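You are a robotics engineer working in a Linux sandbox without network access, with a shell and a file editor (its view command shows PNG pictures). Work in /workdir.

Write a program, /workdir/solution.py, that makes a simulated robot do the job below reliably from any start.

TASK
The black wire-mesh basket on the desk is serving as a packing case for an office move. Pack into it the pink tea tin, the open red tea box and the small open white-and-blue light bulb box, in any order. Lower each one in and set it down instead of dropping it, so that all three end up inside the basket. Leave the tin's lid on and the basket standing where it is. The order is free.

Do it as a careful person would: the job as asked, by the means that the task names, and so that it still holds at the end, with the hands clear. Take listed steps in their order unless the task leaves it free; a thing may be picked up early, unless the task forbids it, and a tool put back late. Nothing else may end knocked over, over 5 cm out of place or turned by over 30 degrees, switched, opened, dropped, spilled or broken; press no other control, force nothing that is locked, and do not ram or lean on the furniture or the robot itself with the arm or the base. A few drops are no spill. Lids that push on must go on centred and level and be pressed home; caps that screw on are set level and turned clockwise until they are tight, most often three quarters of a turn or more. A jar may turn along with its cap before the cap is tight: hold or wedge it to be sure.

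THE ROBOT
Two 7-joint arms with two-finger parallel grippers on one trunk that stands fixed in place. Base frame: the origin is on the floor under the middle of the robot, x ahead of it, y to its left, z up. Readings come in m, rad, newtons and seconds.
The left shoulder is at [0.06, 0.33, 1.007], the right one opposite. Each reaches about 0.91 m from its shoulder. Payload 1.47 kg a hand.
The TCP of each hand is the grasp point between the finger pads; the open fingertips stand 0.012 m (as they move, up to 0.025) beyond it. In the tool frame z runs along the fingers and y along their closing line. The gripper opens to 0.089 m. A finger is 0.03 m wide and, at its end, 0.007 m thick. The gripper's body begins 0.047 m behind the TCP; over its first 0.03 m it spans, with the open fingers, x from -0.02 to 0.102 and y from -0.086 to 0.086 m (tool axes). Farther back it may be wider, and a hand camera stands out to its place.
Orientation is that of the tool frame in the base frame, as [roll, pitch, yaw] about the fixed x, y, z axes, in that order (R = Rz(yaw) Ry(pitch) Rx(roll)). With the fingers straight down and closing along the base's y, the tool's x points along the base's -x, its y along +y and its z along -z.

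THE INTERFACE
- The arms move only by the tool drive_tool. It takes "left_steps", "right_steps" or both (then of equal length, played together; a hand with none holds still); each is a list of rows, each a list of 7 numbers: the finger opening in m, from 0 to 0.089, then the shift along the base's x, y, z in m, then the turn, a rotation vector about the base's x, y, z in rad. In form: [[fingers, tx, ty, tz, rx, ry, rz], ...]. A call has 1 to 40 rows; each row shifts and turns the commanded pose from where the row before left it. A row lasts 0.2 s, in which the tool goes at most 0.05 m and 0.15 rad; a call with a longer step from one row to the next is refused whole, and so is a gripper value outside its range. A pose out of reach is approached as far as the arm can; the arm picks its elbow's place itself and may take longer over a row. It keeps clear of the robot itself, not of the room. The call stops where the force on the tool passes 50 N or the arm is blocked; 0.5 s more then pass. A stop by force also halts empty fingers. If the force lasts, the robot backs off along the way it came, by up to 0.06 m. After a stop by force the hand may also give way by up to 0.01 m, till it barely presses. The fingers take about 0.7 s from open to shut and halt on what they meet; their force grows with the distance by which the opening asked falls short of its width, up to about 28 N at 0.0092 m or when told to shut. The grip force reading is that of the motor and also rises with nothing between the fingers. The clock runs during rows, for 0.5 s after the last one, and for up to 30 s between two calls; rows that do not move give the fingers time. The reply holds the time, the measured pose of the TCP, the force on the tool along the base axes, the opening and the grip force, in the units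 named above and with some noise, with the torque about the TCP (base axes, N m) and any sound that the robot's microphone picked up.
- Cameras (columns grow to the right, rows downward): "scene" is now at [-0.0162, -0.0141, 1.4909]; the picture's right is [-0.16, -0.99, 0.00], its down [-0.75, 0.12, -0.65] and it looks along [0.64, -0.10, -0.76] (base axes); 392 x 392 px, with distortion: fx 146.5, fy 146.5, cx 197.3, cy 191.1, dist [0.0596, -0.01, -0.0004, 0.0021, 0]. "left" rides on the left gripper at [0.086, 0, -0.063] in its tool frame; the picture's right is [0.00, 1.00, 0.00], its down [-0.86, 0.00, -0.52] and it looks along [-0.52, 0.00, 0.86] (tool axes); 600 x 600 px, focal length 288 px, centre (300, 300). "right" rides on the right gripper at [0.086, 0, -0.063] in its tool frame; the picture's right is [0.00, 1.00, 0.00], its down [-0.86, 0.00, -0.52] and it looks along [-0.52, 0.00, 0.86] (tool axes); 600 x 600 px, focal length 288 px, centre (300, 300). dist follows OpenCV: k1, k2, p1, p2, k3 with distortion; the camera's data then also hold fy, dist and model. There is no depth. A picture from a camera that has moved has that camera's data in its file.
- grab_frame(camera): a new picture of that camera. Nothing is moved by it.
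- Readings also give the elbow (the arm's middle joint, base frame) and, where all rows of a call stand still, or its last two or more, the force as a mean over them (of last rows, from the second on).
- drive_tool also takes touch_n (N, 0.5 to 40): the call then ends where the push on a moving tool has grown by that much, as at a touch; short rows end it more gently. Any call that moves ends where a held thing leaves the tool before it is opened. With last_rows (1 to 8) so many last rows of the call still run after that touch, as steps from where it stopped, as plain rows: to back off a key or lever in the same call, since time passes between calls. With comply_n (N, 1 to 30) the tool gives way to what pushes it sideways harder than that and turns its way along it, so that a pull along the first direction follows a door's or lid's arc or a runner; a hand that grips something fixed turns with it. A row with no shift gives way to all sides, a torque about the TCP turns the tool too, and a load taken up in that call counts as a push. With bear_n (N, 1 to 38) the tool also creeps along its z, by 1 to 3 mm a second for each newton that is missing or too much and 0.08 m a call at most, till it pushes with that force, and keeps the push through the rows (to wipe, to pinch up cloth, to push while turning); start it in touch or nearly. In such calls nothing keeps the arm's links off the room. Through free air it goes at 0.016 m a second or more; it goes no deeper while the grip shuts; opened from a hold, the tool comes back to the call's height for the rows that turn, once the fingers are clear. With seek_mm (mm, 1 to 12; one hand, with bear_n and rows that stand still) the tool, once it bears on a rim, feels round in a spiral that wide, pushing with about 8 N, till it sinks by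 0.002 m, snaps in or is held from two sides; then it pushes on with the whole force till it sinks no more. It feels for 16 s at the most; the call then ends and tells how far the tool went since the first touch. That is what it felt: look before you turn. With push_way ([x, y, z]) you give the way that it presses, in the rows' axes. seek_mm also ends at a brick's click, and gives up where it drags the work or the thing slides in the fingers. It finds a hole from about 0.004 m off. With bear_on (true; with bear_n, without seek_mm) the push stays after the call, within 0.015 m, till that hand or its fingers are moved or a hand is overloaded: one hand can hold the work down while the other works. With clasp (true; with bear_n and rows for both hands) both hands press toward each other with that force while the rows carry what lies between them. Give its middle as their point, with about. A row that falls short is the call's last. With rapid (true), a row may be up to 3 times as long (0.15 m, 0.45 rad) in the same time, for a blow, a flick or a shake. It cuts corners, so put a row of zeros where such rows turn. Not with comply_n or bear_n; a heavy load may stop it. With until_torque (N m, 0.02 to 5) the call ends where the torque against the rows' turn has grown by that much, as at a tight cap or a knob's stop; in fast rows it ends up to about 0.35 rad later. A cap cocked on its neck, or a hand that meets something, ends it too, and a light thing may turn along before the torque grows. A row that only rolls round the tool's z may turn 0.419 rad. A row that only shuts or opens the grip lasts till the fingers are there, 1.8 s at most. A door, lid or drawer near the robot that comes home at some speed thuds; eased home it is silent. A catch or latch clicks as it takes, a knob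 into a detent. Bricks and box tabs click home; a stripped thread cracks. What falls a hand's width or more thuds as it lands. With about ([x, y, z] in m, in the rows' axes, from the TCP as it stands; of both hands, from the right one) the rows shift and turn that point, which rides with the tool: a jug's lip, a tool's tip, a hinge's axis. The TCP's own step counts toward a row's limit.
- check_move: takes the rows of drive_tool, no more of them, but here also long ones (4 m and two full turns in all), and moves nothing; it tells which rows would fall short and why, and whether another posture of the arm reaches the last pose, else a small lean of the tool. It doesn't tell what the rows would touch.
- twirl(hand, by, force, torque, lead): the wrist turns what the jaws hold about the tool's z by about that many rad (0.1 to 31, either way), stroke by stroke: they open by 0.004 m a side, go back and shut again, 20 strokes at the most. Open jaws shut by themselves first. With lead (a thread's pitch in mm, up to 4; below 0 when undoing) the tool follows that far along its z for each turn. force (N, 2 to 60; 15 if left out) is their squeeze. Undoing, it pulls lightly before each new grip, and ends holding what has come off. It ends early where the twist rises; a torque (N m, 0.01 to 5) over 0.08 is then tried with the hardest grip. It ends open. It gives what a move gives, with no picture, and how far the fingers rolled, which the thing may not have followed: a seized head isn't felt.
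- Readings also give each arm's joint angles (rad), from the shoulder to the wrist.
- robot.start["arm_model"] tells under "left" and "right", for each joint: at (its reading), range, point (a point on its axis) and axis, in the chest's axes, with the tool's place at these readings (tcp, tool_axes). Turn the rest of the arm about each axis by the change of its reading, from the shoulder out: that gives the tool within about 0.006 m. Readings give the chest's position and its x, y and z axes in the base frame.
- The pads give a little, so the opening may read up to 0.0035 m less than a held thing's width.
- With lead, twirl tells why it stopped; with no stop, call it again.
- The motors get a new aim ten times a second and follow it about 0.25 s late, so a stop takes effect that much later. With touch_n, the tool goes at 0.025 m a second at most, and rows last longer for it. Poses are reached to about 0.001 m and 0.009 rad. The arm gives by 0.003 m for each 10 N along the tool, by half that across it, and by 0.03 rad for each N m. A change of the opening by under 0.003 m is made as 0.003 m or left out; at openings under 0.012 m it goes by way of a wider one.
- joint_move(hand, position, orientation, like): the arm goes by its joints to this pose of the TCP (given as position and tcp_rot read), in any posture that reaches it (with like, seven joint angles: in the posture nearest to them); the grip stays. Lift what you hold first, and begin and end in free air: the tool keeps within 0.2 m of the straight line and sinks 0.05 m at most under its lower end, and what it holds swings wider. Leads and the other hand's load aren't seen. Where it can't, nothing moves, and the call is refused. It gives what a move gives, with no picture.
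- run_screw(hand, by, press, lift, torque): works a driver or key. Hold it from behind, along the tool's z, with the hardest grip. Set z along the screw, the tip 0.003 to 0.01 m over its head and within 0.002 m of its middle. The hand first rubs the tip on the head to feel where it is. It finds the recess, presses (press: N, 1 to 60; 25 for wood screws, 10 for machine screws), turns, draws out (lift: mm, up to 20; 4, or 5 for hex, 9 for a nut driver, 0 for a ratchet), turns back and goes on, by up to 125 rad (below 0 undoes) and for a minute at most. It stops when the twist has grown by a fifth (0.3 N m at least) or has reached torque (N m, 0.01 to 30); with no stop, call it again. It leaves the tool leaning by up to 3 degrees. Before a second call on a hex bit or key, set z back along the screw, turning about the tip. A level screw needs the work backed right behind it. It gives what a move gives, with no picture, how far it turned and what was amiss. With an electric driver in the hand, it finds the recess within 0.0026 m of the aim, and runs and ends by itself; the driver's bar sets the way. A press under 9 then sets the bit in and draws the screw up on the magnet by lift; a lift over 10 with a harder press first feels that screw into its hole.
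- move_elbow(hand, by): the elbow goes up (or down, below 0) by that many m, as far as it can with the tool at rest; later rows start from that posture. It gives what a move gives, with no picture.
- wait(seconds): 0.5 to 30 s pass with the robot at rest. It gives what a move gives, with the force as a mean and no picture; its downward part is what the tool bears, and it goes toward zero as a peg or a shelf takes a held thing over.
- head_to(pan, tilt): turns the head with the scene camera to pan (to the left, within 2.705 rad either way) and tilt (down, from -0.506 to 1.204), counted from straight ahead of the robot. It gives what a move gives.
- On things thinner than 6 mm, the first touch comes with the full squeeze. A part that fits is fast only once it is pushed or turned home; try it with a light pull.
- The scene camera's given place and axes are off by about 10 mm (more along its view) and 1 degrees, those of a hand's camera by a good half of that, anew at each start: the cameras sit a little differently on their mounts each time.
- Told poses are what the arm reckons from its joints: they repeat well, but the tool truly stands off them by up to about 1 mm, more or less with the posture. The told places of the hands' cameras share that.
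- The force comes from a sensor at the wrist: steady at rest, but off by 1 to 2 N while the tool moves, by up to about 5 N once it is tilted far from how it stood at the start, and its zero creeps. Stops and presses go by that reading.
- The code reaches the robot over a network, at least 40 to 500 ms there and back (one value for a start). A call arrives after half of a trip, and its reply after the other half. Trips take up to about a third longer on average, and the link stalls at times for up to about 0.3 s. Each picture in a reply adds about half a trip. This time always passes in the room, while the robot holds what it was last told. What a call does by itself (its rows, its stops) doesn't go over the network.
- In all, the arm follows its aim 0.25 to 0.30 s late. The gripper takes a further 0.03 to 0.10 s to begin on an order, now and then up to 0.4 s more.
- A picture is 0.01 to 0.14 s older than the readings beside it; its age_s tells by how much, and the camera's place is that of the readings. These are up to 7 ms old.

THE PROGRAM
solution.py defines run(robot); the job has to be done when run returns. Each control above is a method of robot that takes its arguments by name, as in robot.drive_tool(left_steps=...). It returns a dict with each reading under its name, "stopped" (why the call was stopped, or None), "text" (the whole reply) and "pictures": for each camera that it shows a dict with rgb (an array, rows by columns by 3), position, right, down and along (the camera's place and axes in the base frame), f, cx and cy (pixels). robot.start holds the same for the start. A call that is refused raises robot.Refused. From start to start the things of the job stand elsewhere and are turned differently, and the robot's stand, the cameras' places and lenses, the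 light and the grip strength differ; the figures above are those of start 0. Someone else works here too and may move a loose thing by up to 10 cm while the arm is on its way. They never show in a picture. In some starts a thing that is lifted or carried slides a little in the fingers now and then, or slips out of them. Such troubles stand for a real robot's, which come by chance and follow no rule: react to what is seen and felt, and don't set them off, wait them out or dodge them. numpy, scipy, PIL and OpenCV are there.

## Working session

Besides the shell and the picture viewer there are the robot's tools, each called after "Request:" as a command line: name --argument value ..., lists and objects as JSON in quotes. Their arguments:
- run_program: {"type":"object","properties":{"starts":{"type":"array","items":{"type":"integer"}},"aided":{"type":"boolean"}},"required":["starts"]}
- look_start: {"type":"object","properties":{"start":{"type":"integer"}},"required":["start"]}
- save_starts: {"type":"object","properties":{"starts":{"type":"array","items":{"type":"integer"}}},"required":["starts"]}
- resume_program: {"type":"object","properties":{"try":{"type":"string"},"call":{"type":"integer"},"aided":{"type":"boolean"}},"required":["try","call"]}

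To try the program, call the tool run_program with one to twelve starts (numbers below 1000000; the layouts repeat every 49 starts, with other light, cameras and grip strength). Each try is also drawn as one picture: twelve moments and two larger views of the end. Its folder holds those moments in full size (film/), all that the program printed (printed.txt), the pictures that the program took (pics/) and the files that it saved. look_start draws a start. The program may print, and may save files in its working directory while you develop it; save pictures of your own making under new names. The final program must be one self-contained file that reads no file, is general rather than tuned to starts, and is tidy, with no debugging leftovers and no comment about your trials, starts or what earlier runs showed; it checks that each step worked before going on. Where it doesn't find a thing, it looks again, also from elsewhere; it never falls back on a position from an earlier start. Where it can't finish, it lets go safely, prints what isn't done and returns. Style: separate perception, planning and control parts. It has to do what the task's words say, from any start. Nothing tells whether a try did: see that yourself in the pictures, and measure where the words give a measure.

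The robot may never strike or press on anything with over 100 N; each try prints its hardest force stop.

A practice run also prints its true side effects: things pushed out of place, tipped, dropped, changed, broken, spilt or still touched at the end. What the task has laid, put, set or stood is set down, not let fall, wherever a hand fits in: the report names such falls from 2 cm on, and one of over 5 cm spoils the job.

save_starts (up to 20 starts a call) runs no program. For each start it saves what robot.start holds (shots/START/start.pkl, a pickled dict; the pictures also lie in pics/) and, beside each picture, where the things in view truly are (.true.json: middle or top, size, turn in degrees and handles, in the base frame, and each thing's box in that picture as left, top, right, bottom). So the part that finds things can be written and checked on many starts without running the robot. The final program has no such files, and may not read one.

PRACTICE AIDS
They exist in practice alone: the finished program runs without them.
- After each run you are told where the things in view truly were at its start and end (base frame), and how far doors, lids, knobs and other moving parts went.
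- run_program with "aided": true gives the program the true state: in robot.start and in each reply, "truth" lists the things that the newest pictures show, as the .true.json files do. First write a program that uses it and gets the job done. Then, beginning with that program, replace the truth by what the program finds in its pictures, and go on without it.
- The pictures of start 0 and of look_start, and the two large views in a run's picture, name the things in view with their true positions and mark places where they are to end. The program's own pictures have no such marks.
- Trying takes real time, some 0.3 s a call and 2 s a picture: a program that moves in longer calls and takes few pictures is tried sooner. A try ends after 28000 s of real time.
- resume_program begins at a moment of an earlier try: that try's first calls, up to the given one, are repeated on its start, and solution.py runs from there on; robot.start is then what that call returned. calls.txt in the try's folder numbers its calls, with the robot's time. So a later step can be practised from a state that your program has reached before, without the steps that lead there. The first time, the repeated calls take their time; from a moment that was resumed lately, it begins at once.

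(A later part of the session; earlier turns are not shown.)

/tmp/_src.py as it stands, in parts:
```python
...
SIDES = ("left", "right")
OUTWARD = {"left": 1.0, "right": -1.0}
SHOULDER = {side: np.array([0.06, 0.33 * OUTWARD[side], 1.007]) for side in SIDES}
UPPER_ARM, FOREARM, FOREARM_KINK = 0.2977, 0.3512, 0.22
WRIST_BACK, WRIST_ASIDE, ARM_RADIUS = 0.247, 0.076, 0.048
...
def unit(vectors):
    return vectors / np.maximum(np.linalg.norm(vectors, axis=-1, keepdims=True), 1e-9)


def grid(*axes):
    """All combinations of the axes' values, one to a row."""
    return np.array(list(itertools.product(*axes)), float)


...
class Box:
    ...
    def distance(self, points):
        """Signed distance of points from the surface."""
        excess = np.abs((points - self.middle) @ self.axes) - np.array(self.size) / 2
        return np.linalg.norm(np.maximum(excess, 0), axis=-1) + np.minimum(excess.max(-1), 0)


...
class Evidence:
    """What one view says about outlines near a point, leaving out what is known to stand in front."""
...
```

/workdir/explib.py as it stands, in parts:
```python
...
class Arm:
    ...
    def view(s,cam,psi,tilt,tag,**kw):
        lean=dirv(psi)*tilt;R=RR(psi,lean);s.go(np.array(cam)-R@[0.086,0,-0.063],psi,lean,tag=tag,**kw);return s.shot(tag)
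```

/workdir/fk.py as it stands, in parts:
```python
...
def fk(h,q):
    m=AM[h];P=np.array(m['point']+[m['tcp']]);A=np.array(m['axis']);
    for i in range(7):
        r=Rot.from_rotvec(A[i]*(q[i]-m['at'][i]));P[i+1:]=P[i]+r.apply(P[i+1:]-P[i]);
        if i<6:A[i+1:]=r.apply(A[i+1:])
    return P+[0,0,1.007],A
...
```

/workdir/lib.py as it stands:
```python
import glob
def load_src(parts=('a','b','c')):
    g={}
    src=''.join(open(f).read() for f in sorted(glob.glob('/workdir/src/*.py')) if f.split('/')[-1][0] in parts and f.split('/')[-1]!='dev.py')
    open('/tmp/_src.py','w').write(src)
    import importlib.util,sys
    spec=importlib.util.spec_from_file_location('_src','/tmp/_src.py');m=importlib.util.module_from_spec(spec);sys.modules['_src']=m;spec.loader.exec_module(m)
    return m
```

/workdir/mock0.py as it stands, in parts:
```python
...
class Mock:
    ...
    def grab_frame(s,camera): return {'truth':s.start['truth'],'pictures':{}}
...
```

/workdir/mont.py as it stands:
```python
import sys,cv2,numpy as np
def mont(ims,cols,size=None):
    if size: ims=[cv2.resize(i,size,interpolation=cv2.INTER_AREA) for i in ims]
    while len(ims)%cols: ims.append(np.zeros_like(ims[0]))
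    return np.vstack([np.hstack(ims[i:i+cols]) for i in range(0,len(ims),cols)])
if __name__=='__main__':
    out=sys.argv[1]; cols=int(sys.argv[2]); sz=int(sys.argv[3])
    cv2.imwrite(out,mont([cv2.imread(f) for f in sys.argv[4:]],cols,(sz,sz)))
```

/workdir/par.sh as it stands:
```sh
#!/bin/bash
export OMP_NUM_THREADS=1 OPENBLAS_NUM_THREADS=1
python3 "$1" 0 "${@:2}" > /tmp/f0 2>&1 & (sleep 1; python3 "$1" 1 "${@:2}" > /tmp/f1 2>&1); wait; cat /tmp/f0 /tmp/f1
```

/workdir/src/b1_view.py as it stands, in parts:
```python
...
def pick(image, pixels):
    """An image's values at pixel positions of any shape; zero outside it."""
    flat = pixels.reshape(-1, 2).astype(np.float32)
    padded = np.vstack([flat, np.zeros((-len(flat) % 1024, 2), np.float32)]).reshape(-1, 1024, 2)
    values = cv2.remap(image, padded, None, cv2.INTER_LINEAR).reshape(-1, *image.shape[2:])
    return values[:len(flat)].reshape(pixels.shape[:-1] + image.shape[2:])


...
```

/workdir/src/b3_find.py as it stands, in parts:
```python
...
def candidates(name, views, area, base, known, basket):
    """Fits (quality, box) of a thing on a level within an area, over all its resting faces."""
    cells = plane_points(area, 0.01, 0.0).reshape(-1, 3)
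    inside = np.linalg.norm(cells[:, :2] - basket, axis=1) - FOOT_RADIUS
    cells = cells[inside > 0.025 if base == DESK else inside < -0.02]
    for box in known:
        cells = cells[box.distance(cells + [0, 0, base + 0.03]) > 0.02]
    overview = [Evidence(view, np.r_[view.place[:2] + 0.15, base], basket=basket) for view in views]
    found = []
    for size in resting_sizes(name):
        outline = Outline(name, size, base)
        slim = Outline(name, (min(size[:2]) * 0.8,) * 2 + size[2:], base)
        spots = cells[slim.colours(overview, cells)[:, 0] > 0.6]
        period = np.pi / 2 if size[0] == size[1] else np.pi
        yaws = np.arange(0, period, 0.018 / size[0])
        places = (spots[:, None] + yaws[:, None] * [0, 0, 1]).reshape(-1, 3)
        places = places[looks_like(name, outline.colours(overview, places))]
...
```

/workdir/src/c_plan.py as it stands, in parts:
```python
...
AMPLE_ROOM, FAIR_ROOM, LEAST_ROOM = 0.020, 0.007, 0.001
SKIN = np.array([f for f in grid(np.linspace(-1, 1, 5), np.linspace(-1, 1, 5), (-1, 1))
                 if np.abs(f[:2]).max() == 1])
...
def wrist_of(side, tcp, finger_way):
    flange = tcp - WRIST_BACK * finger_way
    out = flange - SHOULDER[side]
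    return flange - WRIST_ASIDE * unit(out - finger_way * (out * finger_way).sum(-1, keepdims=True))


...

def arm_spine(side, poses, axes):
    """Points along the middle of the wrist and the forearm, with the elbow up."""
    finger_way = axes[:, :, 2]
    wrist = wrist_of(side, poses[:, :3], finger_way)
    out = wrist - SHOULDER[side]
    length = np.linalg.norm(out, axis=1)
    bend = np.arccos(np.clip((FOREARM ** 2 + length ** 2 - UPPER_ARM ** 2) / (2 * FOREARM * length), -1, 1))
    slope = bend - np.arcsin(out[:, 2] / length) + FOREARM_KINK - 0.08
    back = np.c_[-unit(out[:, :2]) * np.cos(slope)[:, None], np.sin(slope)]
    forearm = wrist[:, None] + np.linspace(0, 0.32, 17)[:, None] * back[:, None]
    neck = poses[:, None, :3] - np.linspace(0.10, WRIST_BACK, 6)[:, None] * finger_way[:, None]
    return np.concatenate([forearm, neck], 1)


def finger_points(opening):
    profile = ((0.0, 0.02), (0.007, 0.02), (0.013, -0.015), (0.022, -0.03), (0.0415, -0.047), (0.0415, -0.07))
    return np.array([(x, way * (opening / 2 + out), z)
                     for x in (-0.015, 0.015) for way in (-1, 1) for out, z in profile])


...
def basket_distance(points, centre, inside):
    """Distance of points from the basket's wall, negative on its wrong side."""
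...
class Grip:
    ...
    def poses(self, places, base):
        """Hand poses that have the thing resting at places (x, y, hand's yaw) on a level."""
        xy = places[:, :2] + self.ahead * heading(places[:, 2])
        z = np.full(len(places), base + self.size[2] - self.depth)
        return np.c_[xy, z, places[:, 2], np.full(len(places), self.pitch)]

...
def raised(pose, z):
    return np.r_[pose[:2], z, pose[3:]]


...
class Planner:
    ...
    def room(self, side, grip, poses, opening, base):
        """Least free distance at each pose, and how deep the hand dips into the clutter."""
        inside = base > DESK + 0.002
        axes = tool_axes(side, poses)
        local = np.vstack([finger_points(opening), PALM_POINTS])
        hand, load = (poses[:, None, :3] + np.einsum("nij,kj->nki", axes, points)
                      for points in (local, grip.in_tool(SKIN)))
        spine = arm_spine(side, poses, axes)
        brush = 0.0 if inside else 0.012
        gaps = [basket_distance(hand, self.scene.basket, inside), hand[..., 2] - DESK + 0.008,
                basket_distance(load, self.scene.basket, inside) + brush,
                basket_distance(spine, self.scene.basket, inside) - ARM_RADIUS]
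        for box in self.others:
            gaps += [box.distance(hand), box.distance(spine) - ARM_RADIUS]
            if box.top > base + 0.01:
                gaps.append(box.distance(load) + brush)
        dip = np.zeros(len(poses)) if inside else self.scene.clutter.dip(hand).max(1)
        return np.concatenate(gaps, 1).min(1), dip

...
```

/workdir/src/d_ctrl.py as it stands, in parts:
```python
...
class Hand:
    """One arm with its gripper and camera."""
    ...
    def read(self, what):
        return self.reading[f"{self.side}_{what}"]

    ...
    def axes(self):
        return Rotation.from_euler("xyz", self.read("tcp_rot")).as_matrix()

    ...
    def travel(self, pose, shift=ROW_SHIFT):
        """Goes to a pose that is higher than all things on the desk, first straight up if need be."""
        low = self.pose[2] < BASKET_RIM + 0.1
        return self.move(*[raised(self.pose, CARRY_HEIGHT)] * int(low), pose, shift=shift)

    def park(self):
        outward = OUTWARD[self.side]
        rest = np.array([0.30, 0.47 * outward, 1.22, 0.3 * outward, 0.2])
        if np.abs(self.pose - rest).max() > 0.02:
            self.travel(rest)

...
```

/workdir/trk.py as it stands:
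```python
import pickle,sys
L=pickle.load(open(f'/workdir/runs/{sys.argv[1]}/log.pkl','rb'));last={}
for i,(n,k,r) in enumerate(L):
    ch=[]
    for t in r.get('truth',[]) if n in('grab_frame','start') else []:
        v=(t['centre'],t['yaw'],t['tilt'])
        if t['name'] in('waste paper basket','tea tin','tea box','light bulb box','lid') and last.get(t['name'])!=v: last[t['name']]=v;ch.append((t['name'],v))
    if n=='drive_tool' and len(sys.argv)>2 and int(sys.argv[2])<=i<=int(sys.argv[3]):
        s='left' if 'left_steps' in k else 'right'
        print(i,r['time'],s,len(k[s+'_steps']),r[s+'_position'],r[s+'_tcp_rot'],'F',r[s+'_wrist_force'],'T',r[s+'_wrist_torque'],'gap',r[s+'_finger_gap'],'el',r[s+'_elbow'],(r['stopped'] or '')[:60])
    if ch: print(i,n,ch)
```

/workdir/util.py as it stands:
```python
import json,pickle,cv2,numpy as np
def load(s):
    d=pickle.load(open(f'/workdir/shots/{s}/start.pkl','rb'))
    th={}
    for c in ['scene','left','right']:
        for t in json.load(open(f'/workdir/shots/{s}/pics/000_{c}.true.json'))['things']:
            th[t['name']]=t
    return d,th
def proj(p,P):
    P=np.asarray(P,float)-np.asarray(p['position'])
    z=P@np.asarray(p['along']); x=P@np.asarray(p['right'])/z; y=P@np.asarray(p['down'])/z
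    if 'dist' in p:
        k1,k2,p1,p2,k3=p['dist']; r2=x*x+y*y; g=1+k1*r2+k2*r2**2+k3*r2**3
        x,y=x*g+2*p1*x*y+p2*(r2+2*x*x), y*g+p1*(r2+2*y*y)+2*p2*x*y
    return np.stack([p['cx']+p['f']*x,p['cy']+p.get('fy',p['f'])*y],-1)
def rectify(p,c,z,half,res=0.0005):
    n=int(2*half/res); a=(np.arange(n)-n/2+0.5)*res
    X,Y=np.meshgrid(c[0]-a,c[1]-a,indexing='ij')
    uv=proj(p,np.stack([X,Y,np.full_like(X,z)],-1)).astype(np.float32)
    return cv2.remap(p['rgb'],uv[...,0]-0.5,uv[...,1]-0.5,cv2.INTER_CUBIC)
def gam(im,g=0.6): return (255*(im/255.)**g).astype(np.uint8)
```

```bash
cd /workdir && sed -i "s/v=(t\['centre'\],t\['yaw'\],t\['tilt'\])/v=(t.get('centre'),t.get('yaw'),t.get('tilt'))/" trk.py && python3 trk.py 011_start6 46 97
```

```text
0 start [('tea tin', ([0.491, -0.24, 0.806], -41.0, 0)), ('waste paper basket', ([0.643, 0.191, 0.895], 86.0, 0)), ('tea box', ([0.61, -0.061, 0.789], 24.0, 0)), ('light bulb box', ([0.484, 0.41, 0.809], -25.0, 0))]
3 grab_frame [('lid', ([0.491, -0.24, 0.857], -41.0, 0))]
36 grab_frame [('tea tin', ([0.5, 0.039, 0.806], 170.0, 0)), ('lid', ([0.5, 0.039, 0.857], 170.0, 0))]
47 125.6 left 3 [0.4993, 0.0275, 0.8429] [3.142, 0.0, -1.744] F [-0.7, 0.8, 2.7] T [-0.03, 0.01, 0.0] gap 0.0811 el [0.2021, 0.2678, 1.2611] 
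48 128.9 left 12 [0.4723, -0.0016, 1.1896] [3.14, 0.0, -1.737] F [0.1, 0.4, -3.4] T [-0.09, 0.01, 0.01] gap 0.0811 el [0.1869, 0.252, 1.2651] 
49 131.5 left 9 [0.6477, 0.2188, 1.1891] [-2.96, -0.023, -1.618] F [-0.3, 0.0, -2.4] T [-0.04, -0.04, 0.0] gap 0.0811 el [0.2291, 0.31, 1.2511] 
50 140.2 left 40 [0.647, 0.2192, 0.9933] [3.141, -0.005, -1.614] F [0.0, 0.7, -2.1] T [-0.14, 0.0, 0.0] gap 0.0811 el [0.232, 0.318, 1.2501] 
51 146.2 left 26 [0.6472, 0.2193, 0.8691] [3.139, -0.005, -1.613] F [0.0, 0.4, -2.5] T [-0.08, -0.01, -0.01] gap 0.0811 el [0.2529, 0.3199, 1.233] 
52 149.3 left 15 [0.648, 0.2181, 0.8472] [3.14, 0.001, -1.615] F [-0.3, 0.4, -1.5] T [-0.09, -0.08, 0.01] gap 0.0811 el [0.2601, 0.3191, 1.2269] stopped in row 12 (left hand): the force on the tool changed
53 150.9 left 3 [0.6469, 0.218, 0.8472] [3.138, 0.003, -1.615] F [-0.2, 0.3, 0.0] T [-0.06, -0.04, 0.0] gap 0.0889 el [0.2601, 0.3191, 1.2269] 
54 152.5 left 4 [0.6477, 0.2182, 0.8915] [-3.136, 0.005, -1.614] F [-0.2, 0.2, -0.2] T [-0.04, -0.02, 0.0] gap 0.0889 el [0.2471, 0.319, 1.238] 
55 153.9 left 3 [0.6471, 0.2185, 0.9816] [-3.141, -0.007, -1.614] F [0.3, 0.3, 0.0] T [-0.06, 0.04, -0.01] gap 0.0889 el [0.2321, 0.319, 1.2491] 
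56 grab_frame [('tea tin', ([0.648, 0.229, 0.81], 177.0, 0)), ('lid', ([0.648, 0.229, 0.861], 177.0, 0))]
57 156.3 left 6 [0.6469, 0.2188, 1.1889] [-2.969, -0.019, -1.625] F [0.0, 0.9, -0.3] T [-0.15, 0.0, -0.03] gap 0.0889 el [0.232, 0.3101, 1.249] 
59 162.6 left 22 [0.4882, 0.4189, 1.1905] [-3.14, 0.002, 1.136] F [0.2, 0.4, -0.4] T [-0.07, 0.02, 0.0] gap 0.0889 el [0.0972, 0.3391, 1.3021] 
60 164.8 left 7 [0.4877, 0.4195, 0.9782] [-3.138, 0.0, 1.126] F [0.0, 0.3, -0.2] T [-0.05, -0.01, 0.0] gap 0.0889 el [0.079, 0.3371, 1.304] 
62 169.5 left 16 [0.4878, 0.4213, 0.9024] [3.14, -0.002, 1.108] F [-0.1, 0.6, -0.1] T [-0.1, -0.01, 0.0] gap 0.0889 el [0.103, 0.3399, 1.301] 
64 173.5 left 13 [0.4871, 0.4218, 0.8441] [3.14, -0.004, 1.099] F [0.0, 0.3, 0.0] T [-0.05, -0.01, 0.0] gap 0.0889 el [0.1331, 0.344, 1.295] 
66 176.0 left 3 [0.4872, 0.4219, 0.8449] [3.138, -0.004, 1.099] F [-0.8, 0.2, 2.6] T [-0.04, 0.02, 0.0] gap 0.0616 el [0.1331, 0.344, 1.295] 
67 179.2 left 12 [0.4876, 0.4216, 1.1893] [-3.136, 0.002, 1.1] F [0.2, 0.5, -0.8] T [-0.08, 0.02, 0.0] gap 0.0611 el [0.097, 0.339, 1.3019] 
68 182.0 left 9 [0.6424, 0.15, 1.19] [2.932, 0.049, 1.49] F [-0.2, 0.3, -0.5] T [-0.03, -0.01, -0.01] gap 0.0611 el [0.2261, 0.282, 1.25] 
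69 190.8 left 40 [0.6428, 0.1507, 0.9944] [3.134, 0.0, 1.494] F [-0.1, 0.5, -0.2] T [-0.08, -0.03, 0.0] gap 0.0611 el [0.2339, 0.2809, 1.243] 
70 196.8 left 26 [0.6427, 0.1509, 0.8698] [3.134, 0.0, 1.494] F [-0.1, 0.4, -0.4] T [-0.05, -0.03, 0.0] gap 0.0611 el [0.252, 0.2758, 1.228] 
71 199.6 left 14 [0.6429, 0.1509, 0.8494] [3.141, 0.003, 1.494] F [0.2, 0.2, 0.2] T [-0.06, -0.02, 0.01] gap 0.0611 el [0.2581, 0.2751, 1.222] stopped in row 10 (left hand): the force on the tool changed
72 201.2 left 3 [0.643, 0.1509, 0.8494] [3.141, 0.003, 1.494] F [0.2, 0.3, 0.2] T [-0.04, 0.02, 0.0] gap 0.0759 el [0.2581, 0.2751, 1.222] 
73 202.8 left 4 [0.6425, 0.1509, 0.8941] [-3.14, -0.005, 1.494] F [-0.1, 0.4, -0.2] T [-0.06, -0.02, -0.01] gap 0.0759 el [0.247, 0.276, 1.2321] 
74 204.3 left 3 [0.6423, 0.1502, 0.9823] [-3.138, 0.002, 1.494] F [-0.3, 0.5, -0.2] T [-0.08, -0.05, 0.0] gap 0.0759 el [0.2358, 0.2791, 1.2419] 
75 grab_frame [('light bulb box', ([0.642, 0.139, 0.813], -3.0, 0))]
76 207.4 left 6 [0.6426, 0.1503, 1.188] [2.922, 0.047, 1.489] F [-0.2, 0.4, -0.1] T [-0.05, -0.04, -0.02] gap 0.0759 el [0.22, 0.2822, 1.253] 
78 211.9 left 10 [0.6191, -0.056, 1.1922] [2.77, -0.218, 0.469] F [-0.1, 0.5, -0.3] T [-0.09, -0.04, -0.03] gap 0.0889 el [0.2219, 0.231, 1.236] 
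79 214.2 left 8 [0.6206, -0.0568, 0.9393] [3.136, 0.002, 0.419] F [0.1, 0.3, 0.5] T [-0.06, 0.0, -0.02] gap 0.0889 el [0.277, 0.1961, 1.1609] 
81 219.0 left 16 [0.6203, -0.0549, 0.8606] [-3.136, 0.0, 0.421] F [-0.1, 0.4, 0.0] T [-0.06, -0.03, 0.0] gap 0.0889 el [0.2838, 0.2, 1.1552] 
83 223.2 left 13 [0.6208, -0.0566, 0.8037] [3.14, 0.002, 0.434] F [-0.1, 0.4, 0.2] T [-0.06, 0.02, -0.01] gap 0.0889 el [0.2908, 0.197, 1.139] 
84 grab_frame [('tea tin', ([0.649, 0.231, 0.811], 178.0, 0)), ('waste paper basket', ([0.645, 0.193, 0.895], 86.0, 0)), ('light bulb box', ([0.644, 0.141, 0.813], -3.0, 0)), ('lid', ([0.649, 0.231, 0.861], 178.0, 0))]
85 225.8 left 3 [0.6218, -0.0561, 0.8048] [3.14, 0.0, 0.438] F [-0.8, 2.0, 4.0] T [-0.02, 0.25, -0.13] gap 0.0647 el [0.2908, 0.197, 1.139] 
86 230.0 left 13 [0.621, -0.0576, 1.1892] [2.76, -0.22, 0.475] F [-0.4, 0.5, -1.6] T [-0.06, -0.05, -0.02] gap 0.0645 el [0.221, 0.232, 1.238] 
87 234.0 left 16 [0.6468, 0.2004, 1.1901] [-2.957, -0.037, -1.618] F [-0.4, 0.6, -1.2] T [-0.08, -0.05, -0.02] gap 0.0645 el [0.2331, 0.311, 1.248] 
88 242.8 left 40 [0.6466, 0.2003, 0.996] [-3.138, 0.005, -1.617] F [-0.5, 0.6, -1.2] T [-0.1, -0.08, 0.0] gap 0.0645 el [0.2381, 0.3271, 1.245] 
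89 245.8 left 11 [0.646, 0.2002, 0.947] [-3.138, 0.005, -1.617] F [-0.5, 0.6, -1.3] T [-0.1, -0.08, 0.0] gap 0.0645 el [0.242, 0.329, 1.2429] 
90 248.4 left 14 [0.6467, 0.1999, 0.93] [3.136, 0.002, -1.617] F [-0.5, 0.8, -0.3] T [-0.21, -0.09, -0.01] gap 0.0645 el [0.2472, 0.329, 1.2392] stopped in row 9 (left hand): the force on the tool changed 
91 250.0 left 3 [0.6466, 0.2, 0.9299] [3.136, 0.0, -1.617] F [-0.3, 0.5, 0.1] T [-0.08, -0.05, -0.01] gap 0.0801 el [0.2471, 0.33, 1.239] 
92 251.6 left 4 [0.6462, 0.2, 0.9728] [-3.138, 0.002, -1.616] F [-0.3, 0.6, -0.2] T [-0.1, -0.05, 0.0] gap 0.0801 el [0.239, 0.3279, 1.245] 
93 253.2 left 3 [0.6467, 0.1999, 1.0602] [-3.14, -0.005, -1.616] F [-0.6, 0.7, 0.5] T [-0.11, -0.09, 0.01] gap 0.0801 el [0.243, 0.3212, 1.2418] 
94 grab_frame [('tea tin', ([0.649, 0.231, 0.81], 178.0, 0)), ('tea box', ([0.647, 0.212, 0.912], -93.0, 3))]
95 255.9 left 4 [0.6473, 0.2, 1.1893] [-2.96, -0.031, -1.618] F [-0.6, 0.7, 0.2] T [-0.1, -0.08, -0.02] gap 0.0796 el [0.2358, 0.312, 1.246] 
97 261.3 left 19 [0.2984, 0.4704, 1.2199] [-3.14, -0.199, 0.3] F [-0.2, 0.9, 0.0] T [-0.12, -0.04, -0.03] gap 0.0796 el [-0.0579, 0.244, 1.2659] 
```

```bash
cd /workdir && ls runs/011_start6/film; python3 -c "
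import cv2,glob
for f in sorted(glob.glob('runs/011_start6/film/*')): print(f,cv2.imread(f).shape)" | head -3; cat fk.py | head -30
```

```text
00_0s.png
01_18s.png
02_30s.png
03_66s.png
04_77s.png
05_98s.png
06_114s.png
07_140s.png
08_163s.png
09_201s.png
10_223s.png
11_261s.png
runs/011_start6/film/00_0s.png (400, 640, 3)
runs/011_start6/film/01_18s.png (400, 640, 3)
runs/011_start6/film/02_30s.png (400, 640, 3)
import pickle,numpy as np
from scipy.spatial.transform import Rotation as Rot
from util import load
d,_=load(0);AM=d['arm_model']
def fk(h,q):
    m=AM[h];P=np.array(m['point']+[m['tcp']]);A=np.array(m['axis']);
    for i in range(7):
        r=Rot.from_rotvec(A[i]*(q[i]-m['at'][i]));P[i+1:]=P[i]+r.apply(P[i+1:]-P[i]);
        if i<6:A[i+1:]=r.apply(A[i+1:])
    return P+[0,0,1.007],A
def describe(h,r):
    q=r[h+'_joint angles'];P,A=fk(h,q);S=P[0];E=P[3];W=P[4]
    ax=(W-S)/np.linalg.norm(W-S);e=E-S;e-=ax*(e@ax);up=np.array([0,0,1.])-ax*ax[2];sw=np.degrees(np.arctan2(np.cross(up,e)@ax,up@e))
    return f"{h} tcp {np.round(P[7],3)} W {np.round(W,3)} |SW| {np.linalg.norm(W-S):.3f} swivel {sw:.0f} fore slope {np.degrees(np.arcsin(abs(A[4][2]))):.0f} q {np.round(q,2)}"
if __name__=='__main__':
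    for run in ('003','004'):
        log=pickle.load(open(f'runs/{run}_start0/log.pkl','rb'));last=None
        for h,t,r in log:
            if 'pictures' in r or t.startswith(('close','lift','put','open','down 0.0')):continue
            print(t,describe(h,r))
```

View /workdir/runs/011_start6/film.png

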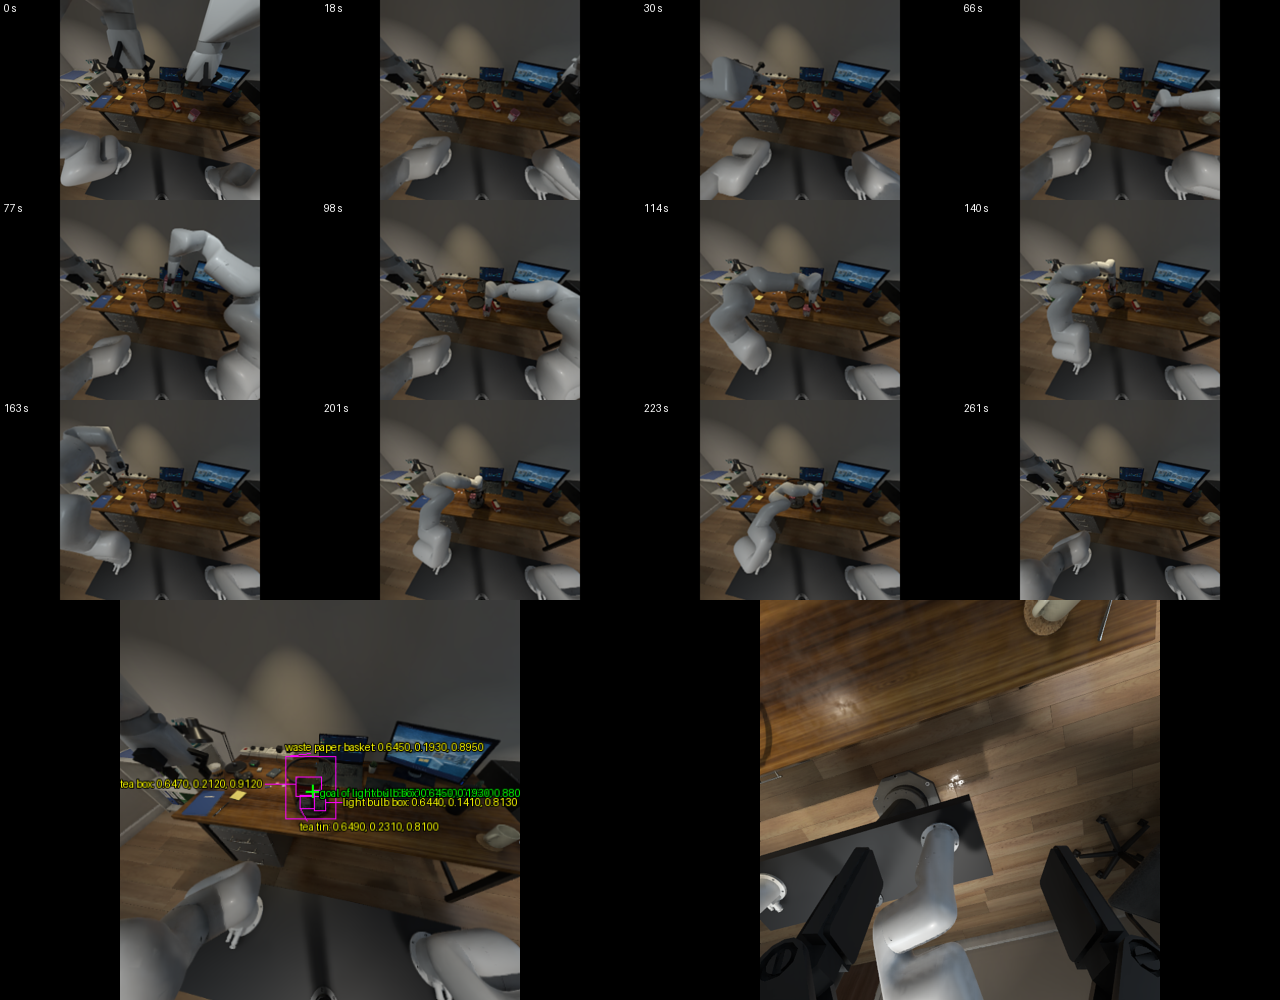

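```bash
cd /workdir && cat > exp4.py <<'EOF'

def run(robot):
    import pickle
    H={s:Hand(robot,s) for s in SIDES};out=[]
    for side,other in (('left','right'),('right','left')):
        h,o=H[side],H[other];w=OUTWARD[side]
        o.park()
        h.travel(np.array([0.40,-0.06*w,1.12,-0.8*w,0]))
        robot.head_to(pan=0.25*w,tilt=0.75)
        r=robot.grab_frame(camera='scene');out.append((side,h.reading,r['pictures']['scene']))
        h.travel(np.array([0.36,0.10*w,0.93,-0.6*w,0]))
        r=robot.grab_frame(camera='scene');out.append((side,h.reading,r['pictures']['scene']))
        h.travel(raised(h.pose,1.19))
    for s,r,p in out: r.pop('pictures',None)
    pickle.dump(out,open('arm.pkl','wb'))
EOF
python3 - <<'EOF'
import pickle
L=pickle.load(open('/workdir/layouts.pkl','rb'))
for s,l in L.items():
    if l['basket'][0]>0.66: print(s,l['basket'].round(2),round(l['edge'],2),{k[-4:]:(round(v[0],2),round(v[1],2)) for k,v in l['boxes'].items()})
EOF
```

```text
10 [0.69 0.16] 0.42 {' tin': (0.69, -0.2), ' box': (0.52, -0.19)}
27 [0.66 0.11] 0.42 {' tin': (0.62, -0.33), ' box': (0.61, -0.19)}
30 [0.67 0.13] 0.42 {' tin': (0.68, -0.38), ' box': (0.51, -0.35)}
```

```bash
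cd /workdir && cat src/a_head.py src/b*.py src/c_plan.py src/d_ctrl.py exp4.py > solution.py
```

```text
(no output)
```

Request:
run_program --starts '[10]' --aided true

```text
start 10: the program ran to its end; ended at 31 s after 14 calls; force stops 0; side effects: none; picture: runs/012_start10/film.png
truly, at the start (base frame, m): tea tin middle [0.689, -0.203, 0.806], turned -45.0 degrees; waste paper basket middle [0.688, 0.162, 0.895], turned 1.0 degrees; tea box middle [0.517, -0.193, 0.789], turned 88.0 degrees; light bulb box middle [0.477, 0.234, 0.809], turned 77.0 degrees
truly, at the end (base frame, m): tea tin middle [0.689, -0.203, 0.806], turned -45.0 degrees; waste paper basket middle [0.688, 0.162, 0.895], turned 1.0 degrees; tea box middle [0.517, -0.193, 0.789], turned 88.0 degrees; light bulb box middle [0.477, 0.234, 0.809], turned 77.0 degrees
```

```bash
cd /workdir && cat > varm.py <<'EOF'
import pickle,cv2,numpy as np
from fk import fk
from mont import mont
O=pickle.load(open('runs/012_start10/arm.pkl','rb'));ims=[]
for side,r,p in O:
    P,A=fk(side,r[side+'_joint angles']);W=P[4];lat=A[5]*np.sign(np.cross([0,0,1],W-P[0])@A[5]);fa=A[4]*np.sign(A[4]@(P[3]-W))
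    R=np.stack([p['right'],p['down'],p['along']]);K=np.array([[p['f'],0,p['cx']-.5],[0,p.get('fy',p['f']),p['cy']-.5],[0,0,1]])
    def pr(X): return cv2.projectPoints(((np.array(X)-p['position'])@R.T).reshape(-1,1,3),np.zeros(3),np.zeros(3),K,np.array(p['dist'],float))[0][:,0]
    c=pr([W+fa*0.08])[0];k=5;off=c-65
    im=cv2.warpAffine(p['rgb'],np.array([[k,0,(.5-off[0])*k-.5],[0,k,(.5-off[1])*k-.5]]),(650,650),flags=cv2.INTER_CUBIC);im=(255*(im/255.)**.7).astype(np.uint8)
    for l,col in ((0,(255,0,0)),(.05,(0,255,0)),(-.05,(0,255,0)),(.1,(0,128,255)),(-.1,(255,255,0))):
        for q in pr([W+fa*t+lat*l for t in np.arange(-0.05,0.351,0.05)]): cv2.circle(im,tuple(((q-off+.5)*k).astype(int).tolist()),3,col,-1)
    print(side,np.round(r[side+'_joint angles'],2),W.round(3),lat.round(2),fa.round(2));ims.append(im[...,::-1])
cv2.imwrite('viz/arm.png',mont(ims,2))
EOF
python3 varm.py
```

```text
left [ 0.66  0.17  0.22  1.4  -0.04  1.58  0.08] [ 0.352 -0.003  1.366] [0.77 0.64 0.  ] [-0.64  0.77 -0.01]
left [ 0.52 -0.27  0.12  2.43  0.04  0.98  0.02] [0.298 0.146 1.177] [ 0.58  0.82 -0.  ] [-0.68  0.48  0.56]
right [ 0.52  0.17  0.38  1.4  -0.06  1.58  0.09] [ 0.353 -0.     1.369] [-0.78  0.62  0.01] [-0.62 -0.78 -0.01]
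right [ 0.39 -0.27  0.26  2.42  0.07  0.98 -0.01] [ 0.297 -0.141  1.176] [-0.56  0.83 -0.01] [-0.69 -0.46  0.56]
```

View /workdir/viz/arm.png

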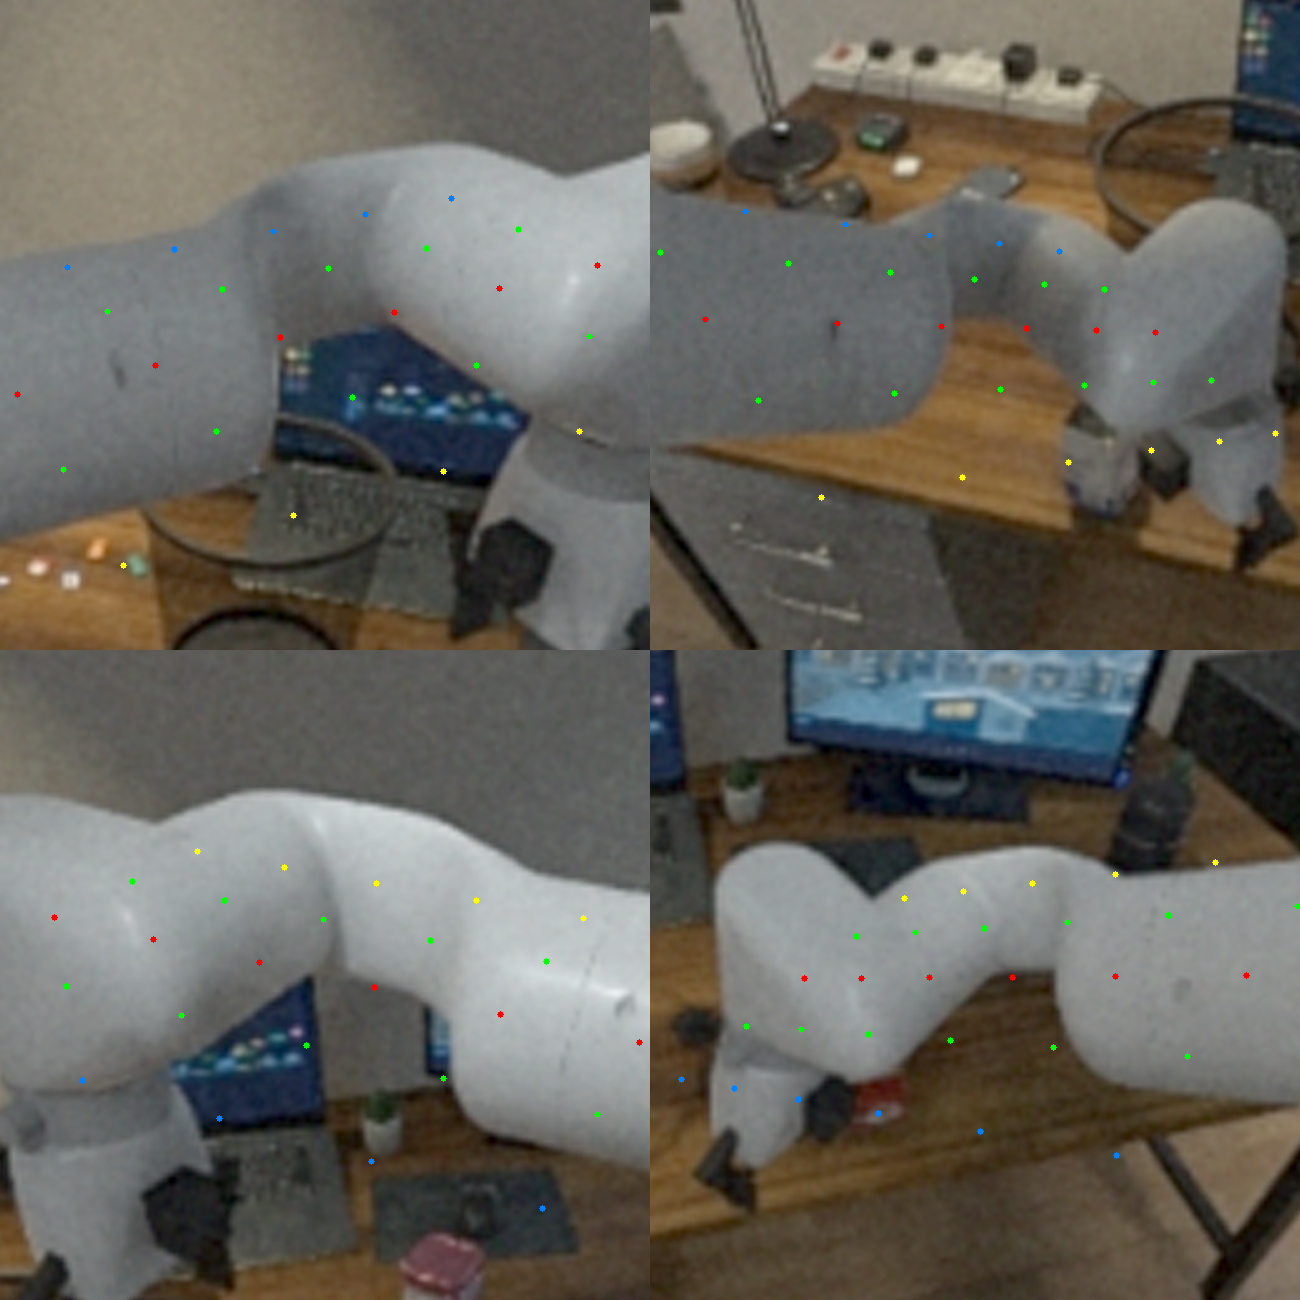

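```bash
cd /workdir && cp tplan.py /tmp/ && ./par.sh tplan.py | sort -n > /tmp/plan_old.txt; python3 - <<'EOF'
p='/workdir/src/c_plan.py';s=open(p).read()
a=s.index("def arm_spine(");b=s.index("def finger_points")
s=s[:a]+'''def arm_balls(side, poses, axes):
    """Centres and radii of balls that fill the forearm, with the elbow up, its outward bow, and the wrist."""
    finger_way = axes[:, :, 2]
    wrist = wrist_of(side, poses[:, :3], finger_way)
    out = wrist - SHOULDER[side]
    length = np.linalg.norm(out, axis=1)
    bend = np.arccos(np.clip((FOREARM ** 2 + length ** 2 - UPPER_ARM ** 2) / (2 * FOREARM * length), -1, 1))
    slope = bend - np.arcsin(out[:, 2] / length) + FOREARM_KINK - 0.08
    back = np.c_[-unit(out[:, :2]) * np.cos(slope)[:, None], np.sin(slope)]
    outward = OUTWARD[side] * unit(np.cross([0, 0, 1], out))
    forearm = wrist[:, None] + FOREARM_BALLS[:, :1] * back[:, None] + FOREARM_BALLS[:, 1:2] * outward[:, None]
    neck = poses[:, None, :3] - np.linspace(0.10, WRIST_BACK, 6)[:, None] * finger_way[:, None]
    return np.concatenate([forearm, neck], 1), np.r_[FOREARM_BALLS[:, 2], [ARM_RADIUS] * 6]


'''+s[b:]
s=s.replace("spine = arm_spine(side, poses, axes)","arm, radii = arm_balls(side, poses, axes)")
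s=s.replace("basket_distance(spine, self.scene.basket, inside) - ARM_RADIUS]","basket_distance(arm, self.scene.basket, inside) - radii]")
s=s.replace("box.distance(spine) - ARM_RADIUS]","box.distance(arm) - radii]")
s=s.replace('''SKIN = np''','''FOREARM_BALLS = np.vstack([grid(np.linspace(0, 0.32, 17), (0.0,), (ARM_RADIUS,)),
                           grid(np.linspace(0, 0.14, 8), (0.07,), (0.036,)),
                           grid((0.0,), (-0.025, 0.035), (0.038,))])
SKIN = np''')
open(p,'w').write(s)
p='/workdir/src/b3_find.py';s=open(p).read()
s=s.replace('''    overview = [Evidence(view, np.r_[view.place[:2] + 0.15, base], basket=basket) for view in views]
''','''    if not len(cells):
        return []
    overview = [Evidence(view, np.r_[view.place[:2] + 0.15, base], basket=basket) for view in views]
''')
open(p,'w').write(s)
p='/workdir/src/b1_view.py';s=open(p).read()
s=s.replace("np.zeros((-len(flat) % 1024, 2), np.float32)","np.zeros((1024 - len(flat) % 1024, 2), np.float32)")
open(p,'w').write(s)
EOF
./par.sh tplan.py | sort -n > /tmp/plan_new.txt; paste -d'\n' /tmp/plan_old.txt /tmp/plan_new.txt | cut -c1-200 | head -60;  grep -c "NOPLAN" /tmp/plan_new.txt; grep -o '~' /tmp/plan_old.txt | wc -l;  grep -o '~' /tmp/plan_new.txt | wc -l
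```

```text
0  [r> p+0.00 d24 a10 r36/16 0s] | [l> p+0.00 d15 a10 r91/13 0s] | [r> p+0.00 d24 a10 r42/18 0s]
0  [r> p+0.00 d24 a10 r36/16 0s] | [l> p+0.00 d24 a10 r82/12 0s] | [r> p+0.00 d24 a10 r42/18 0s]
1  [r~ p+0.00 d24 a10 r80/65 @0.54,-0.04 1s] [l> p+0.00 d24 a10 r77/16 0s] | [l> p+0.00 d24 a10 r82/14 0s] | [r~ p+0.00 d24 a10 r42/42 @0.52,-0.06 0s] [l> p+0.00 d24 a10 r42/18 0s]
1  [r~ p+0.00 d24 a10 r80/65 @0.54,-0.04 1s] [l> p+0.00 d24 a10 r34/16 0s] | [l> p+0.00 d24 a10 r82/14 0s] | [r~ p+0.00 d24 a10 r42/42 @0.52,-0.06 0s] [l> p+0.00 d24 a10 r21/18 0s]
2  [r> p+0.00 d24 a10 r36/16 0s] | [r> p+0.00 d24 a10 r82/15 0s] | [r> p+0.00 d24 a10 r42/18 0s]
2  [r> p+0.00 d24 a10 r36/16 0s] | [r> p+0.00 d24 a10 r37/15 0s] | [r> p+0.00 d24 a10 r42/18 0s]
3  [r> p+0.00 d15 a10 r57/16 0s] | [l> p+0.00 d24 a10 r82/15 0s] | [r> p+0.00 d24 a10 r42/18 0s]
3  [r> p+0.00 d15 a10 r57/16 0s] | [l> p+0.00 d24 a10 r82/15 0s] | [r> p+0.00 d24 a10 r42/18 0s]
4  [r> p+0.00 d24 a10 r45/16 0s] | [l~ p+0.00 d24 a10 r82/75 @0.48,0.08 1s] [r> p+0.00 d24 a10 r75/14 0s] | [r> p+0.00 d24 a10 r42/18 0s]
4  [r> p+0.00 d24 a10 r45/16 0s] | [l~ p+0.00 d24 a10 r82/75 @0.48,0.08 1s] [r> p+0.00 d24 a10 r39/14 0s] | [r> p+0.00 d24 a10 r42/18 0s]
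5  [r> p+0.00 d15 a10 r74/16 0s] | [l> p+0.00 d24 a10 r82/15 0s] | [r> p+0.00 d24 a10 r42/18 0s]
5  [r> p+0.00 d15 a10 r74/16 0s] | [l> p+0.00 d24 a10 r82/15 0s] | [r> p+0.00 d24 a10 r42/18 0s]
6  [r~ p+0.00 d24 a10 r80/29 @0.48,0.06 0s] [l> p+0.00 d24 a10 r34/16 0s] | [l> p+0.00 d24 a10 r37/15 0s] | [l> p+0.00 d24 a10 r39/18 0s]
6  [r~ p+0.00 d24 a10 r80/29 @0.48,0.06 0s] [l> p+0.00 d24 a10 r34/16 0s] | [l> p+0.00 d24 a10 r37/15 0s] | [l> p+0.25 d24 a10 r26/18 0s]
7  [r~ p+0.00 d24 a10 r72/51 @0.50,-0.08 1s] [l> p+0.00 d24 a10 r80/16 0s] | [l> p+0.00 d24 a10 r82/15 0s] | [r~ p+0.00 d24 a10 r42/42 @0.48,-0.10 0s] [l> p+0.00 d24 a10 r42/18 0s]
7  [r~ p+0.00 d24 a10 r72/51 @0.50,-0.08 1s] [l> p+0.00 d24 a10 r40/16 0s] | [l> p+0.00 d24 a10 r82/14 0s] | [r> p+0.25 d24 a10 r39/18 0s]
8  [r> p+0.00 d24 a10 r38/16 0s] | [l~ p+0.00 d24 a10 r82/33 @0.48,0.12 1s] [r> p+0.00 d24 a10 r80/15 0s] | [r> p+0.00 d24 a10 r42/18 0s]
8  [r> p+0.00 d24 a10 r38/16 0s] | [l~ p+0.00 d24 a10 r82/33 @0.48,0.12 1s] [r> p+0.00 d24 a10 r41/15 0s] | [r> p+0.00 d24 a10 r42/18 0s]
9  [r> p+0.00 d24 a10 r80/16 0s] | [l> p+0.00 d24 a10 r82/14 0s] | [r> p+0.00 d24 a10 r42/18 0s]
9  [r> p+0.00 d24 a10 r80/16 0s] | [l> p+0.00 d24 a10 r82/14 0s] | [r> p+0.00 d24 a10 r42/18 0s]
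10  [r~ p+0.00 d24 a10 r80/39 @0.48,0.02 1s] [l> p+0.00 d24 a10 r33/16 0s] | [l> p+0.00 d24 a10 r13/15 0s] | [l> p+0.00 d24 a10 r42/18 0s]
10  [r~ p+0.00 d24 a10 r80/39 @0.48,0.02 1s] [l> p+0.00 d24 a10 r33/16 0s] | [l> p+0.00 d24 a10 r13/14 0s] | [l> p+0.00 d24 a10 r42/18 0s]
11  [r> p+0.00 d24 a10 r24/16 0s] | [l> p+0.00 d15 a10 r91/13 0s] | [r> p+0.00 d24 a10 r42/18 0s]
11  [r> p+0.00 d24 a10 r24/16 0s] | [l~ p+0.00 d24 a10 r82/46 @0.48,0.10 1s] [r> p+0.00 d24 a10 r41/14 0s] | [r> p+0.00 d24 a10 r42/18 0s]
12  [r> p+0.00 d24 a10 r27/16 0s] | [l> p+0.00 d24 a10 r82/9 1s] | [r> p+0.00 d24 a10 r42/18 0s]
12  [r> p+0.00 d24 a10 r27/16 0s] | [l> p+0.00 d24 a10 r82/9 1s] | [r> p+0.00 d24 a10 r42/18 0s]
13  [r> p+0.00 d24 a10 r80/16 0s] | [l> p+0.00 d15 a10 r42/14 0s] | [r> p+0.00 d24 a10 r42/18 0s]
13  [r> p+0.00 d24 a10 r80/16 0s] | [l> p+0.00 d24 a10 r43/12 1s] | [r> p+0.00 d24 a10 r42/18 0s]
14  [r> p+0.00 d24 a10 r31/16 0s] | [r> p+0.00 d24 a10 r42/14 0s] | [r> p+0.00 d24 a10 r42/18 0s]
14  [r> p+0.00 d24 a10 r31/16 0s] | [r> p+0.00 d15 a10 r22/14 0s] | [r> p+0.00 d24 a10 r42/18 0s]
15  [r> p+0.00 d24 a10 r54/16 0s] | [l> p+0.00 d15 a10 r91/14 0s] | [r> p+0.00 d24 a10 r42/18 0s]
15  [r> p+0.00 d24 a10 r54/16 0s] | [l~ p+0.00 d24 a10 r82/41 @0.54,0.10 1s] [r> p+0.00 d24 a10 r21/14 0s] | [r> p+0.00 d24 a10 r42/18 0s]
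16  [r~ p+0.00 d24 a10 r32/74 @0.54,-0.02 1s] [l> p+0.00 d24 a10 r80/16 0s] | [l> p+0.00 d24 a10 r67/14 0s] | [r~ p+0.00 d24 a10 r42/42 @0.52,-0.04 0s] [l> p+0.00 d24 a10 r42/18 0s]
16  [r~ p+0.00 d24 a10 r32/74 @0.54,-0.02 1s] [l> p+0.00 d24 a10 r37/16 0s] | [l> p+0.00 d24 a10 r67/14 0s] | [r~ p+0.00 d24 a10 r42/42 @0.52,-0.04 0s] [l> p+0.00 d24 a10 r29/18 0s]
17  [r> p+0.00 d24 a10 r25/16 0s] | [l~ p+0.00 d24 a10 r82/25 @0.48,0.12 1s] [r> p+0.00 d24 a10 r73/15 0s] | [r> p+0.00 d24 a10 r42/18 0s]
17  [r> p+0.00 d24 a10 r25/16 0s] | [l~ p+0.00 d24 a10 r82/25 @0.48,0.12 1s] [r> p+0.00 d24 a10 r28/15 0s] | [r> p+0.00 d24 a10 r42/18 0s]
18  [r> p+0.00 d24 a10 r27/16 0s] | [r> p+0.00 d24 a10 r72/15 0s] | [r> p+0.00 d24 a10 r42/18 0s]
18  [r> p+0.00 d24 a10 r27/16 0s] | [r> p+0.00 d24 a10 r34/15 0s] | [r> p+0.00 d24 a10 r42/18 0s]
19  [r~ p+0.00 d24 a10 r40/70 @0.56,0.00 1s] [l> p+0.00 d24 a10 r76/16 0s] | [l> p+0.00 d24 a10 r79/15 0s] | [l> p+0.00 d24 a10 r42/18 0s]
19  [r~ p+0.00 d24 a10 r40/70 @0.56,0.00 1s] [l> p+0.00 d24 a10 r38/16 0s] | [l> p+0.00 d24 a10 r79/15 0s] | [l> p+0.00 d24 a10 r42/18 0s]
20  [r> p+0.00 d15 a10 r54/16 0s] | [l> p+0.00 d24 a10 r82/14 0s] | [r> p+0.25 d24 a10 r39/18 0s]
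20  [r> p+0.00 d15 a10 r54/16 0s] | [l> p+0.00 d24 a10 r82/14 0s] | [r> p+0.25 d24 a10 r39/18 0s]
21  [r> p+0.00 d24 a10 r55/16 0s] | [l> p+0.00 d15 a10 r61/13 0s] | [r> p+0.00 d24 a10 r42/18 0s]
21  [r> p+0.00 d24 a10 r55/16 0s] | [l~ p+0.00 d24 a10 r61/45 @0.54,0.14 1s] [r> p+0.00 d24 a10 r30/15 0s] | [r> p+0.00 d24 a10 r42/18 0s]
22  [r> p+0.00 d15 a10 r37/16 0s] | [l> p+0.00 d24 a10 r52/14 0s] | [l> p+0.00 d24 a10 r42/18 0s]
22  [r> p+0.00 d15 a10 r37/16 0s] | [l> p+0.00 d24 a10 r52/14 0s] | [l> p+0.00 d24 a10 r42/18 0s]
23  [r~ p+0.00 d24 a10 r69/58 @0.54,-0.08 1s] [l> p+0.00 d24 a10 r80/16 0s] | [l> p+0.00 d24 a10 r35/15 0s] | [r~ p+0.00 d24 a10 r42/42 @0.54,-0.10 0s] [l> p+0.00 d24 a10 r42/18 0s]
23  [r~ p+0.00 d24 a10 r69/58 @0.54,-0.08 1s] [l> p+0.00 d24 a10 r39/16 0s] | [l> p+0.00 d24 a10 r35/13 0s] | [r~ p+0.00 d24 a10 r42/42 @0.54,-0.10 0s] [l> p+0.00 d24 a10 r35/18 0s]
24  [r> p+0.00 d24 a10 r36/16 0s] | [l> p+0.00 d24 a10 r82/14 0s] | [r> p+0.00 d24 a10 r42/18 0s]
24  [r> p+0.00 d24 a10 r36/16 0s] | [l> p+0.00 d24 a10 r82/14 0s] | [r> p+0.00 d24 a10 r42/18 0s]
25  [r> p+0.00 d15 a10 r89/16 0s] | [l> p+0.00 d24 a10 r66/15 0s] | [r> p+0.00 d24 a10 r42/18 0s]
25  [r> p+0.00 d15 a10 r89/16 0s] | [l> p+0.00 d24 a10 r66/15 0s] | [r> p+0.00 d24 a10 r42/18 0s]
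26  [r> p+0.00 d24 a10 r57/16 0s] | [r> p+0.00 d24 a10 r52/13 0s] | [r> p+0.00 d24 a10 r42/18 0s]
26  [r> p+0.00 d24 a10 r57/16 0s] | [r> p+0.00 d24 a10 r25/13 0s] | [r> p+0.00 d24 a10 r42/18 0s]
27  [r~ p+0.00 d24 a10 r36/29 @0.48,0.00 0s] [l> p+0.00 d24 a10 r35/16 0s] | [l> p+0.00 d24 a10 r25/15 0s] | [r~ p+0.00 d24 a10 r42/39 @0.48,-0.10 0s] [l> p+0.00 d24 a10 r39/18 0s]
27  [r~ p+0.00 d24 a10 r36/29 @0.48,0.00 0s] [l> p+0.00 d24 a10 r35/16 0s] | [l> p+0.00 d24 a10 r25/15 0s] | [r~ p+0.00 d24 a10 r42/39 @0.48,-0.10 0s] [l> p+0.00 d24 a10 r39/18 0s]
28  [r> p+0.00 d15 a10 r89/16 0s] | [l> p+0.00 d24 a10 r60/13 0s] | [r> p+0.00 d24 a10 r42/18 0s]
28  [r> p+0.00 d15 a10 r89/16 0s] | [l> p+0.00 d24 a10 r60/13 0s] | [r> p+0.00 d24 a10 r42/18 0s]
29  [r> p+0.00 d24 a10 r80/16 0s] | [l> p+0.00 d15 a10 r91/14 0s] | [r> p+0.00 d24 a10 r42/18 0s]
29  [r> p+0.00 d24 a10 r80/16 0s] | [l~ p+0.00 d24 a10 r82/32 @0.48,0.12 1s] [r> p+0.00 d24 a10 r37/15 0s] | [r> p+0.00 d24 a10 r42/18 0s]
0
19
22
```

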